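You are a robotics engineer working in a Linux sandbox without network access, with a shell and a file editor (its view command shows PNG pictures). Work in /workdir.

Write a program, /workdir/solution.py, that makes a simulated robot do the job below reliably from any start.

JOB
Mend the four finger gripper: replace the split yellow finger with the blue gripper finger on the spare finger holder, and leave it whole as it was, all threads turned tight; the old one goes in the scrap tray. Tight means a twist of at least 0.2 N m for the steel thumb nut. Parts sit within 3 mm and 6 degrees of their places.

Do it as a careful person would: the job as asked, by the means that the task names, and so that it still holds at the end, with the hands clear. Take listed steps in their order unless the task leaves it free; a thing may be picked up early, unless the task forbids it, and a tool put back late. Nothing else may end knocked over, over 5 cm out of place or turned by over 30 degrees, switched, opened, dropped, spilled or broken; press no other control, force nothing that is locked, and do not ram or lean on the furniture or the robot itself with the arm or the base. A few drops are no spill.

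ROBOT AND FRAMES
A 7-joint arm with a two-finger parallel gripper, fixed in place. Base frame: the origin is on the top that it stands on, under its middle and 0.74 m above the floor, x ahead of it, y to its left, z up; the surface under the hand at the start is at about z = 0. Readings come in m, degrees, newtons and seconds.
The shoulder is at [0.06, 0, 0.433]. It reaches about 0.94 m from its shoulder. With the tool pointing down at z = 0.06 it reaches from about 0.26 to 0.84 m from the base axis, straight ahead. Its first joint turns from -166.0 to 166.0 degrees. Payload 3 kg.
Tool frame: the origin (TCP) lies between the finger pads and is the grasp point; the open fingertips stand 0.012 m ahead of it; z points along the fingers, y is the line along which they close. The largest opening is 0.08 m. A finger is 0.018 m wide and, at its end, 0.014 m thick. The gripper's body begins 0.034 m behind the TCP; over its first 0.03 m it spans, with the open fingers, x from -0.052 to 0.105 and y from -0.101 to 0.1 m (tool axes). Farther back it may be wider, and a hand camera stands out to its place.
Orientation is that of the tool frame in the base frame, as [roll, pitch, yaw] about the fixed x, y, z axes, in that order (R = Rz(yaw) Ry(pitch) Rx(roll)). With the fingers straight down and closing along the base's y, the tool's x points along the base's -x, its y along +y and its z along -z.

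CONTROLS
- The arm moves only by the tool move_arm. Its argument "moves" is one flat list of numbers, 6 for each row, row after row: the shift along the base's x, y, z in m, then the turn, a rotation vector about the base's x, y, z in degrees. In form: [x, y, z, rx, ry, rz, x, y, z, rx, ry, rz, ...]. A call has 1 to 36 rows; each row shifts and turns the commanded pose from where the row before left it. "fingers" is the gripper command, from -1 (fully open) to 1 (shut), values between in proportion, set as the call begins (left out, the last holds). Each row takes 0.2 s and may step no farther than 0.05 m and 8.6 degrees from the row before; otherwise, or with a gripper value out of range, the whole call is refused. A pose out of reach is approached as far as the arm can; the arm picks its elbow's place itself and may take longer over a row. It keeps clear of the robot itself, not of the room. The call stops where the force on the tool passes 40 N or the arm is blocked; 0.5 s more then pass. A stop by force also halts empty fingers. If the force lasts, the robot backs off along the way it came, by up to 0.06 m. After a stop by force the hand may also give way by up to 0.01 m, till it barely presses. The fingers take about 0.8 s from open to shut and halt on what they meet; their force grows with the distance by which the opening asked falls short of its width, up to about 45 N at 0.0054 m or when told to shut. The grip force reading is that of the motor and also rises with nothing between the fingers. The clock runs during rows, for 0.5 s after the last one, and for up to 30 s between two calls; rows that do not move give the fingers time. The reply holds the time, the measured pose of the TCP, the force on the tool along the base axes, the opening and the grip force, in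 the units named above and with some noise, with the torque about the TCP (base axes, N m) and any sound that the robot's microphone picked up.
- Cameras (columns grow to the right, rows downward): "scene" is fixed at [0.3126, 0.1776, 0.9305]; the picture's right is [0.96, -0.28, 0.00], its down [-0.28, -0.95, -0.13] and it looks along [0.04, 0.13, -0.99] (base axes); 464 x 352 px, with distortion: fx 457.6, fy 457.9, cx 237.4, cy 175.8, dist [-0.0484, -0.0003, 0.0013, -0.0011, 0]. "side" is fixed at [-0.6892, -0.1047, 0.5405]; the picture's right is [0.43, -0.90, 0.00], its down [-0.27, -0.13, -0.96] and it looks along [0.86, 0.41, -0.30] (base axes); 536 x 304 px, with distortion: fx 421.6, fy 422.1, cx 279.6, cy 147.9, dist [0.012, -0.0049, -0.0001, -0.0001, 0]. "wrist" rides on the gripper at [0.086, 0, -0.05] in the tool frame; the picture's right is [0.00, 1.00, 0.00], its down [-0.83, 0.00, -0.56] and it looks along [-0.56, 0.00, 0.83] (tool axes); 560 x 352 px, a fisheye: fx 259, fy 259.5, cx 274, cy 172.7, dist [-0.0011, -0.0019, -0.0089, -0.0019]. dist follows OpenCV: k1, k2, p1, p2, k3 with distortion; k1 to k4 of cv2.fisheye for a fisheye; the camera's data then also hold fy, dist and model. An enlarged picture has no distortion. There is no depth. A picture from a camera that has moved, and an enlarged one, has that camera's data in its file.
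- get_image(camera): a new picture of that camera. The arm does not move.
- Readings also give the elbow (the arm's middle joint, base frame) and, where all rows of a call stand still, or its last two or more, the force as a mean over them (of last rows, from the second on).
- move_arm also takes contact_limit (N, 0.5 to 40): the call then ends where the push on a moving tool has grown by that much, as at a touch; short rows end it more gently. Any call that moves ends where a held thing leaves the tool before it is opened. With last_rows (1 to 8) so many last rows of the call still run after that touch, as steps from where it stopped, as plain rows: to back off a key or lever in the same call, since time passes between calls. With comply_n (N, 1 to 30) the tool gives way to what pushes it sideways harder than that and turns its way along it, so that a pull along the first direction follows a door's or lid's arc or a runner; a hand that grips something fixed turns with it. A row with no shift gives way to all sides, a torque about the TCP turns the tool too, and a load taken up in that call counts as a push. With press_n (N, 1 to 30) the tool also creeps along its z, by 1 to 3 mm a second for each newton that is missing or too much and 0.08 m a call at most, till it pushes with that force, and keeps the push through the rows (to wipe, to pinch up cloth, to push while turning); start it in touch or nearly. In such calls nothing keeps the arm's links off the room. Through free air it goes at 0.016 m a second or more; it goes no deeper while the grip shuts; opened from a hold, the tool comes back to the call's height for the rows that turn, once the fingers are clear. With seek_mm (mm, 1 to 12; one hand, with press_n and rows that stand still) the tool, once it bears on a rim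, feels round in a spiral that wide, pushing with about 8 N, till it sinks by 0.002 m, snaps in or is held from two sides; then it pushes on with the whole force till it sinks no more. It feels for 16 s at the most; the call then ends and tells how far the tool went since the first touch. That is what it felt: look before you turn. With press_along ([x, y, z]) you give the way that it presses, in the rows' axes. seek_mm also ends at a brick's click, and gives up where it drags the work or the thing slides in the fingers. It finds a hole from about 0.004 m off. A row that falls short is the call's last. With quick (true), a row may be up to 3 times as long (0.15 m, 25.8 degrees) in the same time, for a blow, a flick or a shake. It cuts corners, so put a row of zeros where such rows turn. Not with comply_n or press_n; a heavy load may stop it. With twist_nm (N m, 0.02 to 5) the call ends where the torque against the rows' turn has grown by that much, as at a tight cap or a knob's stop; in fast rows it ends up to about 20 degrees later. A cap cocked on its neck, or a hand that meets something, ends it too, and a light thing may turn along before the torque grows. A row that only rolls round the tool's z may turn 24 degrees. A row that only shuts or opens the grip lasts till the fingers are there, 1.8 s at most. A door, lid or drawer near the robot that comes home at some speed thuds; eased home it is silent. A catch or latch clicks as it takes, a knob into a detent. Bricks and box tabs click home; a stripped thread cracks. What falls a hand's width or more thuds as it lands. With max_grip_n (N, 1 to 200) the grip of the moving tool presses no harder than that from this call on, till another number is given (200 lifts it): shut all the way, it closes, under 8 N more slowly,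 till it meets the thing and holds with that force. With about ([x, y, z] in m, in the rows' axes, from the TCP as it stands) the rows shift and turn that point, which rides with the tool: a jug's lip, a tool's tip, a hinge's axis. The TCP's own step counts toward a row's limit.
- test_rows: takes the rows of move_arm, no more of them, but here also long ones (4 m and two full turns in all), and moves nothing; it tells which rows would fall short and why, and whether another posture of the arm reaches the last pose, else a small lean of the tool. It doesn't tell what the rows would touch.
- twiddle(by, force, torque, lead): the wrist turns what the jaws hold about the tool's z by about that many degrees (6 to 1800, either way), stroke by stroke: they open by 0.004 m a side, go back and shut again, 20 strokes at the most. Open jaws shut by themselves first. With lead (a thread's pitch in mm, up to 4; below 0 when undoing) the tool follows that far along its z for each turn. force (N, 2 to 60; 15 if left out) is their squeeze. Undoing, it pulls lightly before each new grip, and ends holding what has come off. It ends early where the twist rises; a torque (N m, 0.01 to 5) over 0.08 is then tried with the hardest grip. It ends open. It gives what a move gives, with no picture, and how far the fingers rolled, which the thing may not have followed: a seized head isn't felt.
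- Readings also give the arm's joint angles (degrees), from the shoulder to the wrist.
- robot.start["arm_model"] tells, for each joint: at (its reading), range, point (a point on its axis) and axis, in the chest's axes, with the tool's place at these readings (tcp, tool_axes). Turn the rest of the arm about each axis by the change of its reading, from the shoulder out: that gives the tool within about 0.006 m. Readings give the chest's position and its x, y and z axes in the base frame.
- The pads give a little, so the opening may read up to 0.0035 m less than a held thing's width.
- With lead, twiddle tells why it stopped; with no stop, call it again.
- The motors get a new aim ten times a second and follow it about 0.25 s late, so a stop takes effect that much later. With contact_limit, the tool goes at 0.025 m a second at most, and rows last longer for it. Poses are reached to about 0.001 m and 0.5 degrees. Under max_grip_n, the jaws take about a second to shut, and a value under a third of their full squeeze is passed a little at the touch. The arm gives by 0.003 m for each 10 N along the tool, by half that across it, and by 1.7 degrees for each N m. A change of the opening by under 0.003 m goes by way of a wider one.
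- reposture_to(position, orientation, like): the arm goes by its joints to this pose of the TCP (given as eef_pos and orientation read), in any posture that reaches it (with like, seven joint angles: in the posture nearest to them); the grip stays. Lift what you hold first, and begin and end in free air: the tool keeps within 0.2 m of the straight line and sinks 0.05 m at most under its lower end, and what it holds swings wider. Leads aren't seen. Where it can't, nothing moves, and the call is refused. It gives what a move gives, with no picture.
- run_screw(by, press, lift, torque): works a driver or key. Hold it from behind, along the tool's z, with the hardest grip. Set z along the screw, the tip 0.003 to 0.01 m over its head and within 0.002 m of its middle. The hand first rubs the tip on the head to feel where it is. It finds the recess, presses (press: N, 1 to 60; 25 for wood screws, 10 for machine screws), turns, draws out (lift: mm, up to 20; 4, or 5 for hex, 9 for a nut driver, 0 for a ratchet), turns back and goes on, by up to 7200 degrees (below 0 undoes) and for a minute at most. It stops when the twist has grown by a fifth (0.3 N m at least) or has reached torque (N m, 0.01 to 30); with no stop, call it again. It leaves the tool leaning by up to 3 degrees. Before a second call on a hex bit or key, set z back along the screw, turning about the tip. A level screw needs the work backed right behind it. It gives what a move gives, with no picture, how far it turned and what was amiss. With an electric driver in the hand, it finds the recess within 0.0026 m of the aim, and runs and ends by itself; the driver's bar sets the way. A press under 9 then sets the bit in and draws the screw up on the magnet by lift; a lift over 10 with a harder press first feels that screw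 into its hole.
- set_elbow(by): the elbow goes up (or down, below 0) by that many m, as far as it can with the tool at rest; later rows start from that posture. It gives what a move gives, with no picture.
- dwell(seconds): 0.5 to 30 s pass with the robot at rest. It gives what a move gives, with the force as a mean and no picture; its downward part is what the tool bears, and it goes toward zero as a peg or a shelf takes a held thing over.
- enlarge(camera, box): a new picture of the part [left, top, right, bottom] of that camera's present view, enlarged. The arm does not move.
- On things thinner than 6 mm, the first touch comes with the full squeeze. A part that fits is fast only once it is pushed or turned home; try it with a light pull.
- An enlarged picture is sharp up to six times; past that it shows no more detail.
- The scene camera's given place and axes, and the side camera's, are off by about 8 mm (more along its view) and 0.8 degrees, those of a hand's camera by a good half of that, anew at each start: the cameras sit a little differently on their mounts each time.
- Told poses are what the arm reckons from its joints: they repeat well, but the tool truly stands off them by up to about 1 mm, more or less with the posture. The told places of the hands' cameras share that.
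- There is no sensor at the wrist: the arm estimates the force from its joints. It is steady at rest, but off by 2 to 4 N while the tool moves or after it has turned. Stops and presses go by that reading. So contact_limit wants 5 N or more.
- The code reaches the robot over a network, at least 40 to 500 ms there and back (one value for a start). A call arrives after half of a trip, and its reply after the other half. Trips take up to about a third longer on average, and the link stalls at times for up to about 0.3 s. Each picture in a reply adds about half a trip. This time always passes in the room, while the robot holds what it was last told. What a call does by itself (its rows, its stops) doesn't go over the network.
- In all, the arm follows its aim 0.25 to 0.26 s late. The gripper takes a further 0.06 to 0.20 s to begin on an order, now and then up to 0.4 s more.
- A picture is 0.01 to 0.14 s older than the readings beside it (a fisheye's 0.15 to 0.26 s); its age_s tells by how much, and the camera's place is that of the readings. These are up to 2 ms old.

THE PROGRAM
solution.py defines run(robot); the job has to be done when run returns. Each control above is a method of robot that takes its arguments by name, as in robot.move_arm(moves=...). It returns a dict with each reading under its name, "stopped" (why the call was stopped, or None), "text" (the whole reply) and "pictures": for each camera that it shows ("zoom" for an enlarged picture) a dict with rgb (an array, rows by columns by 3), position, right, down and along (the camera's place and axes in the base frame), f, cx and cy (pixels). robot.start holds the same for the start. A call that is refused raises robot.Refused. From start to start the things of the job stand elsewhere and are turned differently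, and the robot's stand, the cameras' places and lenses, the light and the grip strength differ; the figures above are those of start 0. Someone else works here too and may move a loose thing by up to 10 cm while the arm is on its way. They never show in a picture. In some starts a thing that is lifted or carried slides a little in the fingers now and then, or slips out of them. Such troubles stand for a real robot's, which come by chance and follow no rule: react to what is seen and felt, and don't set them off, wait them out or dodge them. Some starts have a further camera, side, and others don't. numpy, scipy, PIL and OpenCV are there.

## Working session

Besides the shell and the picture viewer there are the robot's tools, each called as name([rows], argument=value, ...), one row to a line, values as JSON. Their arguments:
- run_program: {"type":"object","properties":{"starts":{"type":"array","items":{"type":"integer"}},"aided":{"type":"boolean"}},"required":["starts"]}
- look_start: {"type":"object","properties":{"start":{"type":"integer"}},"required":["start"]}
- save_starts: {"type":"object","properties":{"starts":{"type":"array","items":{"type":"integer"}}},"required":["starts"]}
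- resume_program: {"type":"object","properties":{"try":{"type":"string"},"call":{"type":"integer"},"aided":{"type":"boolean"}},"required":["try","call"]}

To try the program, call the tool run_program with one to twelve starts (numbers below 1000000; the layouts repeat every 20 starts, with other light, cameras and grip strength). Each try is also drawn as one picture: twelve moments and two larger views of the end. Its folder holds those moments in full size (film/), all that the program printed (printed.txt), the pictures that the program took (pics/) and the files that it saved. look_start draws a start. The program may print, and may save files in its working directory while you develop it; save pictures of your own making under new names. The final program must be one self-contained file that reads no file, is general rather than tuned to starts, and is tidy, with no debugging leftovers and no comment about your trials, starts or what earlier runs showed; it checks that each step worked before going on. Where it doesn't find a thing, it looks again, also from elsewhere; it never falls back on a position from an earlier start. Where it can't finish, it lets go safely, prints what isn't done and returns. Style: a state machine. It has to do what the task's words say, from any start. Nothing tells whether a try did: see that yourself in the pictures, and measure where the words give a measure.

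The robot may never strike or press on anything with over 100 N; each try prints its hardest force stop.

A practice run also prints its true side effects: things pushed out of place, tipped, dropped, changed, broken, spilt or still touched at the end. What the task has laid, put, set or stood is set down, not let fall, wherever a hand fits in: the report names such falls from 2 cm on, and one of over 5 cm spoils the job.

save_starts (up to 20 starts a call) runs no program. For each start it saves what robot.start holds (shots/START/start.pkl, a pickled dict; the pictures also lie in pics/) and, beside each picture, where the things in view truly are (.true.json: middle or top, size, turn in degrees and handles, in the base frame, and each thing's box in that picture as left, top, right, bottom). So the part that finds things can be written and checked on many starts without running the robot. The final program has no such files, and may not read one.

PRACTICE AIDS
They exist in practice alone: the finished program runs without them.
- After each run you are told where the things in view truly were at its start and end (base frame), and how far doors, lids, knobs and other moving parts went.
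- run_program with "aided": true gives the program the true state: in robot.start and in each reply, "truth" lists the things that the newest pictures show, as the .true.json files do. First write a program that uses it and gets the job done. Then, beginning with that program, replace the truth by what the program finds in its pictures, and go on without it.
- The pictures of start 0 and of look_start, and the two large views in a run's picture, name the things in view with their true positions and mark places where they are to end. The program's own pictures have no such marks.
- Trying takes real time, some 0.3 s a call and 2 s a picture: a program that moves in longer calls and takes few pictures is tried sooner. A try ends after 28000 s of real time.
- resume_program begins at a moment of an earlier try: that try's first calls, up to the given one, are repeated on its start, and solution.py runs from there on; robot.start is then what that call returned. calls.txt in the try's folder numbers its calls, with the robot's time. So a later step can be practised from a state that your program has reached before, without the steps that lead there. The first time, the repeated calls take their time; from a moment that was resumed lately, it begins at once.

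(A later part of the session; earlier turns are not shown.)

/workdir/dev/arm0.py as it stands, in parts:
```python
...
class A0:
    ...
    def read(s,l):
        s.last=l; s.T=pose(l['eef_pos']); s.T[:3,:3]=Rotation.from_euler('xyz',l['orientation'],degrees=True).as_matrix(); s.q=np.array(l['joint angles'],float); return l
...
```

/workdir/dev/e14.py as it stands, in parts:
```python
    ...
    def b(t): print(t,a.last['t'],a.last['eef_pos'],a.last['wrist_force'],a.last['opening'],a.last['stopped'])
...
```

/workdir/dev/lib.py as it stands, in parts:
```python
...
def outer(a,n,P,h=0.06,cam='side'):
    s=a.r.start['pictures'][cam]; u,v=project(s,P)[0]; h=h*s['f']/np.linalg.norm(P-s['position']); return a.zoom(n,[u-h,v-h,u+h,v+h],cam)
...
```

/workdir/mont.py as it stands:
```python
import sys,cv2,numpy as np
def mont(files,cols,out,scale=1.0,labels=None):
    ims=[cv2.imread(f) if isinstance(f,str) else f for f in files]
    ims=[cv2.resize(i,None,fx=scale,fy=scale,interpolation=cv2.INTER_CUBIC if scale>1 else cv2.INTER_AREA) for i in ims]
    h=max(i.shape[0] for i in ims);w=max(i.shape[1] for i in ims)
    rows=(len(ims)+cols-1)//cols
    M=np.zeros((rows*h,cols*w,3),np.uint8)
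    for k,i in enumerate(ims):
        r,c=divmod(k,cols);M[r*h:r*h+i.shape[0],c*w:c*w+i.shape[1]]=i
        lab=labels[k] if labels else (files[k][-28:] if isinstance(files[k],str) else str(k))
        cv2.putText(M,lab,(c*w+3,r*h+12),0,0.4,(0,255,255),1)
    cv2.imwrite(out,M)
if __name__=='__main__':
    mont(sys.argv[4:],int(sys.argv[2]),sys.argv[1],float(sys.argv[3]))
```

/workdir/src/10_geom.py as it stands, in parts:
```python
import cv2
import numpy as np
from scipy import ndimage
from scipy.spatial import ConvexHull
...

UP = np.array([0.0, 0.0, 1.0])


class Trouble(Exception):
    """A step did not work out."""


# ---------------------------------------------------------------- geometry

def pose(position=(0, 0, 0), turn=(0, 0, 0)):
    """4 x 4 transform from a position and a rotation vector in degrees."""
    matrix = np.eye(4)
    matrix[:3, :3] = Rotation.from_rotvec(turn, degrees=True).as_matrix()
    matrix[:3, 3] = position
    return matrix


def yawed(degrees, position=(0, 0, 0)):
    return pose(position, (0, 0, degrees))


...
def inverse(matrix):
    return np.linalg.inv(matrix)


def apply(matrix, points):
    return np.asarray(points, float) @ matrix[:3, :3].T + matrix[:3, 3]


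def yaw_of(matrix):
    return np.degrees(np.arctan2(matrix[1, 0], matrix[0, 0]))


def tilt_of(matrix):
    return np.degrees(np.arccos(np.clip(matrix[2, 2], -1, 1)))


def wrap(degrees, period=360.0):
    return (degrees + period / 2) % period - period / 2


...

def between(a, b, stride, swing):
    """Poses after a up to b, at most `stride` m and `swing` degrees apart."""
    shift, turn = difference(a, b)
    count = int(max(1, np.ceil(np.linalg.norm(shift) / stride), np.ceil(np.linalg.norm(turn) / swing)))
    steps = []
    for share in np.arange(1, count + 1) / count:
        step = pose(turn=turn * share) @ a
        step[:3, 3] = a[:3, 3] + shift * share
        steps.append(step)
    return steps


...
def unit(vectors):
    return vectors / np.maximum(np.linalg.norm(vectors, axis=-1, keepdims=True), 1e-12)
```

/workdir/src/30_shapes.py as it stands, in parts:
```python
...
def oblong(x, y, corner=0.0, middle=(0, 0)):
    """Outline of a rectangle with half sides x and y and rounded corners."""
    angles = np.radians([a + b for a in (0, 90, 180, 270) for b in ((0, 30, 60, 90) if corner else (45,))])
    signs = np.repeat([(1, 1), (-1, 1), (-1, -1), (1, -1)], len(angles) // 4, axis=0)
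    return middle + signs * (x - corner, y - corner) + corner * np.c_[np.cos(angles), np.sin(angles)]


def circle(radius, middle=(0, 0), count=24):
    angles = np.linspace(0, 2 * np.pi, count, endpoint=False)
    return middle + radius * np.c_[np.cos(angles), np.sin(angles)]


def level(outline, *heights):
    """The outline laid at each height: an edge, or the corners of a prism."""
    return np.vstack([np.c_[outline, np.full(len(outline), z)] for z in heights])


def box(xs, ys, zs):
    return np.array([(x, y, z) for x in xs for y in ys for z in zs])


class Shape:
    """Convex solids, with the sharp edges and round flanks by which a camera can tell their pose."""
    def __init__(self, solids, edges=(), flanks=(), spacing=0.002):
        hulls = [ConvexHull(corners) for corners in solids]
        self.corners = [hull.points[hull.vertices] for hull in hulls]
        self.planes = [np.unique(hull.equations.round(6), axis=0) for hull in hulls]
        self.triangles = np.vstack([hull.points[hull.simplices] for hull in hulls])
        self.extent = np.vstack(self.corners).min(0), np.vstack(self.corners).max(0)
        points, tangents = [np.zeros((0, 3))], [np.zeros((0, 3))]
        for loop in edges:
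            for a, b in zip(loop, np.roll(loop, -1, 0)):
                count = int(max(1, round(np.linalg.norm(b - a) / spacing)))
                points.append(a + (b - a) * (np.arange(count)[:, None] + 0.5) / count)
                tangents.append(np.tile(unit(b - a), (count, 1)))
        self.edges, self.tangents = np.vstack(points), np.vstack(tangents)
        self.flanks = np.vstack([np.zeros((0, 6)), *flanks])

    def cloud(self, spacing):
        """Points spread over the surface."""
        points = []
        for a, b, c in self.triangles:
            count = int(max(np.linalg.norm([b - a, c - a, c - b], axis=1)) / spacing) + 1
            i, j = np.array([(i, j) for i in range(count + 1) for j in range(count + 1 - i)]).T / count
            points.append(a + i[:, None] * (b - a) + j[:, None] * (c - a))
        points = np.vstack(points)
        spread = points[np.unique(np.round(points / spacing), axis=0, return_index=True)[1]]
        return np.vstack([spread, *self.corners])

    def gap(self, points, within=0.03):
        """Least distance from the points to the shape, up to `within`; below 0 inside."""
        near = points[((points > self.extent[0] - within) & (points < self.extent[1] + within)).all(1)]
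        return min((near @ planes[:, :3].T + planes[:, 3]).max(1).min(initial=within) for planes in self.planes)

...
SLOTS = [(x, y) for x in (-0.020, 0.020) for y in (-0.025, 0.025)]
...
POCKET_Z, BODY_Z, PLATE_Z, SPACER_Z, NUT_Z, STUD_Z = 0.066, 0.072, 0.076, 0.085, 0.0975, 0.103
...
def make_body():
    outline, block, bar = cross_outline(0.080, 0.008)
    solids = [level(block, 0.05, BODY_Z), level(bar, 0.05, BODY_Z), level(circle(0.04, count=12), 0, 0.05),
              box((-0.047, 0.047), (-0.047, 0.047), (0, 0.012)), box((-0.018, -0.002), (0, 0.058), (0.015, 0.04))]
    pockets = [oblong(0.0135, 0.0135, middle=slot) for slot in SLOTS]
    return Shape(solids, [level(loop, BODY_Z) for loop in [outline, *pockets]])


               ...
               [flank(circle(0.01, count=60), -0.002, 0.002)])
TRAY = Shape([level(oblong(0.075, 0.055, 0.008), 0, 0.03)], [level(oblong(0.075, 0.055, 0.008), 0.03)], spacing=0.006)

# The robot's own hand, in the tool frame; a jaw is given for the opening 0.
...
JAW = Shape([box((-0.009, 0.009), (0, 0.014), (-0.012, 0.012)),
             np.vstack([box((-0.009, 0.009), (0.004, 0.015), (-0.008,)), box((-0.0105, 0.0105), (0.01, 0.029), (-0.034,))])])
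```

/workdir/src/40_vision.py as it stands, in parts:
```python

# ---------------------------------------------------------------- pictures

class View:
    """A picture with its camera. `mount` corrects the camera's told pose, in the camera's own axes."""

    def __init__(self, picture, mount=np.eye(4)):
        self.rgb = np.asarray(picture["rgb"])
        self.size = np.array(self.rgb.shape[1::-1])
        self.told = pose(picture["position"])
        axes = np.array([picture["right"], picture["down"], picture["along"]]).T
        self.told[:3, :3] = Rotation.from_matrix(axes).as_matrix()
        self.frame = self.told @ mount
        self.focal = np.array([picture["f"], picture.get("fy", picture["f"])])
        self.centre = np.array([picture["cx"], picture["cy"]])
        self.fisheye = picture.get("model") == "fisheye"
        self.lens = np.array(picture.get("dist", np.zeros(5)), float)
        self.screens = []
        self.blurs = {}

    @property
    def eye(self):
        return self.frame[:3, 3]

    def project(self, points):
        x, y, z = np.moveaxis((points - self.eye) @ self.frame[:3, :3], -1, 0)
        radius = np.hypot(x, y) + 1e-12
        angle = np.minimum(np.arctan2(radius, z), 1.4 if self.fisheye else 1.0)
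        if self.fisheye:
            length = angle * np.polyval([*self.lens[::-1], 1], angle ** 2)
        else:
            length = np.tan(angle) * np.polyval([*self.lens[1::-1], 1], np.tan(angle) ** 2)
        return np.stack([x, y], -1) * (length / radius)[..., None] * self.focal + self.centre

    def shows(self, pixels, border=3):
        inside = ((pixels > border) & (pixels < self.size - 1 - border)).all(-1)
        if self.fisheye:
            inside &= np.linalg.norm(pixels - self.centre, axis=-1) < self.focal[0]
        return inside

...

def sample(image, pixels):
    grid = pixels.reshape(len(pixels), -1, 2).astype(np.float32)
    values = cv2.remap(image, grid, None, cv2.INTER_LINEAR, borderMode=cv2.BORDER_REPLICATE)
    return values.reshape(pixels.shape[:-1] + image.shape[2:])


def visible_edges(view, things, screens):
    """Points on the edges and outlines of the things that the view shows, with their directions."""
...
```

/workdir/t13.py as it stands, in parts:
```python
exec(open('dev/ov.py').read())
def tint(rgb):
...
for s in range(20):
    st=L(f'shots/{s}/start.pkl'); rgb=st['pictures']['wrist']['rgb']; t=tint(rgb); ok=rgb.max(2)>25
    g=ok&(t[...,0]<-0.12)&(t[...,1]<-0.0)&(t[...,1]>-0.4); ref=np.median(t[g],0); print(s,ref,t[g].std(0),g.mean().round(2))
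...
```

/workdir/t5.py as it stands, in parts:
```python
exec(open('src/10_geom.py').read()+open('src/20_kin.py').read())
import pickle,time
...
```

```bash
cd /workdir; python3 - <<'E'
import re
s=open('src/10_geom.py').read()
s=s.replace('''import cv2
import numpy as np
''','''"""Mends the four finger gripper: takes it apart, scraps the split finger, fits the spare, closes it again."""

import copy
from dataclasses import dataclass
from functools import cached_property, lru_cache
from itertools import islice, product

import cv2
import numpy as np
''')
s=s.replace('''UP = np.array([0.0, 0.0, 1.0])
''','''UP = np.array([0.0, 0.0, 1.0])
SAME = np.eye(4)
''')
s=s.replace('''    """A step did not work out."""
''','''    """A step did not work out."""


class Slipped(Trouble):
    """The held part has left the jaws."""
''')
s=s.replace('''def tilt_of(''','''def heading(vector):
    return np.degrees(np.arctan2(vector[1], vector[0]))


def spun(matrix, degrees):
    """Turned about the vertical through its own origin."""
    return yawed(degrees, matrix[:3, 3]) @ pose(-matrix[:3, 3]) @ matrix


def tilt_of(''')
s=s.replace('''def yaw_of(matrix):
    return np.degrees(np.arctan2(matrix[1, 0], matrix[0, 0]))


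''','')
s=s.replace('''def between(''','''def apart(a, b):
    """Level distance between two poses."""
    return np.linalg.norm(a[:2, 3] - b[:2, 3])


def between(''')
open('src/10_geom.py','w').write(s)

s=open('src/30_shapes.py').read()
s=s.replace('''        self.triangles =''','''        self.vertices = np.vstack(self.corners)
        self.triangles =''')
s=s.replace('''self.extent = np.vstack(self.corners).min(0), np.vstack(self.corners).max(0)''','''self.extent = self.vertices.min(0), self.vertices.max(0)''')
s=s.replace('''    def cloud(self, spacing):''','''    def bottom(self, place):
        return apply(place, self.vertices)[:, 2].min()

    def middle(self, place):
        return apply(place, np.mean(self.extent, 0))

    @lru_cache(maxsize=None)
    def cloud(self, spacing):''')
s=s.replace("np.vstack([spread, *self.corners])","np.vstack([spread, self.vertices])")
s=s.replace('''        return min((near @''','''        if not len(near):
            return within
        return min((near @''')
s=s.replace('''box((-0.018, -0.002), (0, 0.058), (0.015, 0.04))]''','''box((-0.018, -0.002), (0, 0.058), (0.015, 0.04))]''')
s=s.replace('''TRAY = Shape([level(oblong(0.075, 0.055, 0.008), 0, 0.03)], [level(oblong(0.075, 0.055, 0.008), 0.03)], spacing=0.006)
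''','''TRAY_FLOOR = 0.004
TRAY = Shape([level(oblong(0.075, 0.055, 0.008), 0, TRAY_FLOOR),
              *(box((side * 0.071, side * 0.075), (-0.052, 0.052), (0, 0.03)) for side in (-1, 1)),
              *(box((-0.072, 0.072), (side * 0.051, side * 0.055), (0, 0.03)) for side in (-1, 1))],
             [level(oblong(0.075, 0.055, 0.008), 0.03)], spacing=0.006)
LEAFLET = Shape([np.vstack([box((-0.6, 0.6), (0, -0.4), (0,)), box((-0.6, 0.6), (-0.175, -0.4), (0.27,))])])
STAND = Shape([box((-0.2, 0.148), (-0.222, 0.222), (0, 0.102))])
''')
s=s.rstrip('\n')+'''


def jaws(tool, opening):
    return [(JAW, tool @ yawed(turn) @ pose((0, opening / 2, 0))) for turn in (0, 180)]
'''
open('src/30_shapes.py','w').write(s)

s=open('src/40_vision.py').read()
a=s.index('class View:'); b=s.index('    @property\n    def eye')
s=s[:a]+'''class View:
    """A picture with its camera's pose, and with `screens`: things that ride in front of the camera."""

    def __init__(self, picture, frame=None, screens=()):
        self.rgb = np.asarray(picture["rgb"])
        self.size = np.array(self.rgb.shape[1::-1])
        if frame is None:
            frame = pose(picture["position"])
            frame[:3, :3] = Rotation.from_matrix(np.array([picture[axis] for axis in ("right", "down", "along")]).T).as_matrix()
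        self.frame, self.screens = frame, list(screens)
        self.focal = np.array([picture["f"], picture.get("fy", picture["f"])])
        self.centre = np.array([picture["cx"], picture["cy"]])
        self.fisheye = picture.get("model") == "fisheye"
        self.lens = np.array(picture.get("dist", np.zeros(5)), float)
        self.blurs = {}

    def relative_to(self, origin):
        view, back = copy.copy(self), inverse(origin)
        view.frame, view.screens = back @ self.frame, [(shape, back @ place) for shape, place in self.screens]
        return view

'''+s[b:]
a=s.index('    def project('); b=s.index('    def shows(')
s=s[:a]+'''    def spread(self, angle):
        """Distance from the picture's centre, in focal lengths, at this angle off the camera's axis."""
        if self.fisheye:
            return angle * np.polyval([*self.lens[::-1], 1], angle ** 2)
        return np.tan(angle) * np.polyval([*self.lens[1::-1], 1], np.tan(angle) ** 2)

    def project(self, points):
        x, y, z = np.moveaxis((points - self.eye) @ self.frame[:3, :3], -1, 0)
        radius = np.hypot(x, y) + 1e-12
        length = self.spread(np.minimum(np.arctan2(radius, z), 1.4 if self.fisheye else 1.1))
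        return np.stack([x, y], -1) * (length / radius)[..., None] * self.focal + self.centre

    def ray(self, pixel):
        offset = (pixel - self.centre) / self.focal
        angles = np.linspace(0, 1.1, 500)
        angle = np.interp(np.linalg.norm(offset), self.spread(angles), angles)
        return self.frame[:3, :3] @ np.r_[np.sin(angle) * unit(offset), np.cos(angle)]

    def spot(self, pixel, z):
        """The point at height z that the pixel shows."""
        ray = self.ray(pixel)
        return self.eye + ray * (z - self.eye[2]) / min(ray[2], -0.05)

    def scale(self, point):
        """Pixels to a metre at this point."""
        return np.linalg.norm(np.diff(self.project(point + np.outer([0, 0.001], self.frame[:3, 0])), axis=0)) / 0.001

    def paint(self, things, grow=0):
        """Mask of the pixels that the things cover."""
        mask = np.zeros(self.size[::-1], np.uint8)
        for shape, place in things:
            pixels = np.rint(8 * self.project(apply(place, shape.vertices))).astype(np.int32)
            for corners in np.split(pixels, np.cumsum([len(corners) for corners in shape.corners])[:-1]):
                cv2.fillConvexPoly(mask, cv2.convexHull(corners), 1, cv2.LINE_8, 3)
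        return grown(mask, grow)

    @cached_property
    def shades(self):
        """For each pixel: the logarithms of red over green, of blue over green and of green."""
        red, green, blue = cv2.split(np.log(cv2.GaussianBlur(self.rgb.astype(np.float32), (0, 0), 0.8) + 6))
        return np.dstack([red - green, blue - green, green])

'''+s[b:]
s=s.replace('''def sample(image, pixels):''','''def grown(mask, pixels):
    return cv2.dilate(mask.astype(np.uint8), np.ones((2 * int(pixels) + 1,) * 2, np.uint8)) > 0


def sample(image, pixels):''')
open('src/40_vision.py','w').write(s)
E
cat > src/45_finding.py <<'E'


# ---------------------------------------------------------------- finding things by colour

def greenish_shade(view):
    """A first guess at the table's shade in this view."""
    shades = view.shades.reshape(-1, 3)
    return np.median(shades[np.argsort(shades[:, 0] + 0.3 * shades[:, 1])[:len(shades) // 4]], 0)


def colours(view, table):
    """Masks of the colours in the view, told by how they differ from the table's shade."""
    red, blue, light = np.moveaxis(view.shades - table, -1, 0)
    masks = {"table": np.hypot(red, blue) < 0.08, "blue": (blue - red > 0.2) & (blue > 0.12),
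             "red": (red > 0.6) & (red + 2 * blue > 0), "yellow": (red > 0.25) & (red - blue > 0.62) & (red + 2 * blue <= 0)}
    plain = ~np.any(list(masks.values()), 0)
    return {**masks, "plain": plain, "light": plain & (light > -0.35), "dark": plain & (light < 0)}


def blobs(mask, least):
    """Middles and areas of the mask's patches, the largest first."""
    _, _, stats, middles = cv2.connectedComponentsWithStats(mask.astype(np.uint8))
    areas = stats[1:, cv2.CC_STAT_AREA]
    return [(middles[1 + i], areas[i]) for i in np.argsort(-areas) if areas[i] >= least]


def slot_pose(slot):
    return yawed(90 * np.sign(slot[1]), (*slot, POCKET_Z))


def find_gripper(view):
    """Score (up to 1), rough pose and split finger's slot for the best match of the whole gripper in the view."""
    masks = {name: cv2.GaussianBlur(mask.astype(np.float32), (0, 0), 1.0) for name, mask in colours(view, greenish_shade(view)).items()}
    stem = np.array([(x, y, z) for x, y in circle(0.005, count=3) for z in np.linspace(0.025, 0.09, 5)])
    tabs = level(np.array(list(product((-0.095, -0.085, -0.05, 0.05, 0.085, 0.095), (-0.011, 0.011)))), 0.08)
    around = level(np.array([*product((-0.095, 0.095), (-0.045, 0.045)), (-0.125, 0), (0.125, 0)]), 0.08)
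    random, best = np.random.default_rng(0), (0.0, None, None)
    for (pixel, _), split in product(blobs(masks["yellow"] > 0.5, 8)[:12], [slot for slot in SLOTS if slot[1] > 0]):
        samples = [(apply(slot_pose(slot), stem), "yellow" if slot == split else "blue") for slot in SLOTS]
        samples += [(tabs, "plain"), (around, "table")]
        tries = np.c_[random.normal(view.spot(pixel, 0.125)[:2], 0.012, (1500, 2)), random.uniform(-np.pi, np.pi, 1500)]
        for spread in (0.004, 0.002, 0.001, 0):
            cos, sin, shares = np.cos(tries[:, 2:]), np.sin(tries[:, 2:]), []
            for points, colour in samples:
                x, y, z = (points - (*split, 0)).T
                placed = np.stack([tries[:, :1] + cos * x - sin * y, tries[:, 1:2] + sin * x + cos * y, z + 0 * cos], -1)
                pixels = view.project(placed)
                shares.append((sample(masks[colour], pixels) * view.shows(pixels)).mean(1))
            score = np.mean(np.sqrt(shares), 0) ** 2
            x, y, yaw = tries[np.argmax(score)]
            tries = np.repeat(tries[np.argsort(-score)[:20]], 25, 0) + random.normal(size=(500, 3)) * spread * (1, 1, 25)
        if score.max() > best[0]:
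            best = (score.max(), yawed(np.degrees(yaw), (x, y, 0)) @ pose((-split[0], -split[1], 0)), split)
    return best
E
cat > dev/ov.py <<'E'
import pickle,glob,sys,time,json
from mont import mont
for f in sorted(glob.glob('src/*.py')): exec(open(f).read())
np.set_printoptions(precision=4,suppress=True,linewidth=200)
L=lambda f:pickle.load(open(f,'rb'))
def truth(s):
    th={}
    for f in sorted(glob.glob(f'shots/{s%20}/pics/*.true.json')):
        for t in json.load(open(f))['things']:
            th[(t['name'],tuple(t.get('centre',t.get('top'))))]=t
    return th
def true_base(s): return yawed(45,[np.array(k[1]) for k in truth(s) if k[0]=='retainer plate'][0]*[1,1,0])
def draw(v,things,screens=(),k=2,wire=(),crop=None):
    im=cv2.resize(np.ascontiguousarray(v.rgb[...,::-1]),None,fx=k,fy=k,interpolation=cv2.INTER_CUBIC)
    if things:
        P,T=visible_edges(v,things,screens)
        for p in v.project(P): cv2.circle(im,tuple(int(x) for x in np.round(((p+0.5)*k-0.5)*8)),8,(255,0,255),-1,cv2.LINE_AA,3)
    for sh,pl in wire:
        for c in sh.corners:
            h=cv2.convexHull(np.round((v.project(apply(pl,c))+0.5)*k).astype(np.int32)); cv2.polylines(im,[h],True,(0,255,255),1,cv2.LINE_AA)
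    if crop:
        c=((v.project(P).min(0)+v.project(P).max(0))/2*k).astype(int); x,y=np.clip(c-crop//2,0,np.maximum(np.array(im.shape[1::-1])-crop,0)); im=im[y:y+crop,x:x+crop]
    return im
def classes(m):
    im=np.zeros(m['table'].shape+(3,),np.uint8)
    for n,c in dict(table=(60,140,60),blue=(255,100,0),red=(0,0,255),yellow=(0,220,255),light=(230,230,230),dark=(60,60,60)).items(): im[m[n]]=c
    im[m['light']&m['dark']]=140
    return im
E
cat > t14.py <<'E'
exec(open('dev/ov.py').read())
for s in range(20):
    st=L(f'shots/{s}/start.pkl'); B=true_base(s); out=[]
    for c in ('scene','side','wrist'):
        if c not in st['pictures']: continue
        t=time.time(); q,P,sl=find_gripper(View(st['pictures'][c]))
        out.append('%s %.2f '%(c,q)+('-' if P is None else '%3.0fmm %4.0fdeg %d %.1fs'%(apart(P,B)*1000,wrap(heading(P[:,0])-45),SLOTS.index(sl),time.time()-t)))
    print(s,' | '.join(out))
E
python3 t14.py
```

```text
0 scene 0.94  26mm   -1deg 1 0.2s | side 0.63   2mm   84deg 3 0.2s | wrist 0.90   3mm   -2deg 1 0.2s
1 scene 0.92  20mm   -0deg 1 0.2s | side 0.87  18mm   -3deg 1 0.2s | wrist 0.94   6mm    1deg 1 0.1s
2 scene 0.94   8mm    2deg 1 0.2s | side 0.43  81mm   18deg 1 0.1s | wrist 0.72  13mm    0deg 1 0.2s
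3 scene 0.97   9mm   -0deg 1 0.2s | side 0.77  12mm    5deg 1 0.1s | wrist 0.98   3mm   -1deg 1 0.1s
4 scene 0.99  13mm    0deg 1 0.3s | side 0.66   6mm    1deg 1 0.1s | wrist 0.65   4mm    4deg 1 0.3s
5 scene 0.99  14mm    0deg 1 0.4s | side 0.67  14mm    5deg 1 0.1s | wrist 0.12 470mm  -32deg 1 0.2s
6 scene 0.90  14mm    1deg 1 0.1s | side 0.74   3mm    9deg 1 0.1s | wrist 0.00 -
7 scene 0.93  21mm    2deg 1 0.2s | side 0.86   6mm    2deg 1 0.1s | wrist 0.93   4mm    1deg 1 0.3s
8 scene 0.99  18mm   -0deg 1 0.1s | side 0.77   6mm   -3deg 1 0.1s | wrist 0.82   3mm   -2deg 1 0.3s
9 scene 0.92  10mm    1deg 1 0.4s | side 0.66  22mm   -0deg 1 0.3s | wrist 0.27  48mm   -9deg 1 0.2s
10 scene 0.92  22mm    1deg 1 0.1s | side 0.62  16mm   82deg 3 0.1s | wrist 0.14 344mm   31deg 3 0.3s
11 scene 0.86  20mm    3deg 1 0.2s | side 0.96   8mm   -0deg 1 0.1s | wrist 0.00 -
12 scene 0.93  18mm   -0deg 1 0.1s | side 0.97   9mm    0deg 1 0.1s | wrist 0.97   3mm    2deg 1 0.3s
13 scene 0.97   2mm   -2deg 1 0.3s | side 0.70  15mm    5deg 1 0.1s | wrist 0.84   8mm    4deg 1 0.2s
14 scene 0.99   5mm   -1deg 1 0.4s | side 0.66   6mm    1deg 1 0.1s | wrist 0.00 -
15 scene 1.00   8mm   -1deg 1 0.2s | side 0.68   3mm   83deg 3 0.1s | wrist 0.84   5mm   -2deg 1 0.3s
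16 scene 0.98  12mm    0deg 1 0.1s | side 0.56  67mm    5deg 3 0.1s | wrist 0.47  72mm -150deg 3 0.1s
17 scene 0.93   8mm   -1deg 1 0.2s | side 0.77  10mm    0deg 1 0.1s | wrist 0.96   1mm    1deg 1 0.2s
18 scene 0.99  21mm   -0deg 1 0.3s | side 0.80  27mm    7deg 1 0.1s | wrist 0.72   4mm   -0deg 1 0.2s
19 scene 0.92  16mm    3deg 1 0.1s | side 0.00 - | wrist 0.82   1mm    2deg 1 0.3s
```

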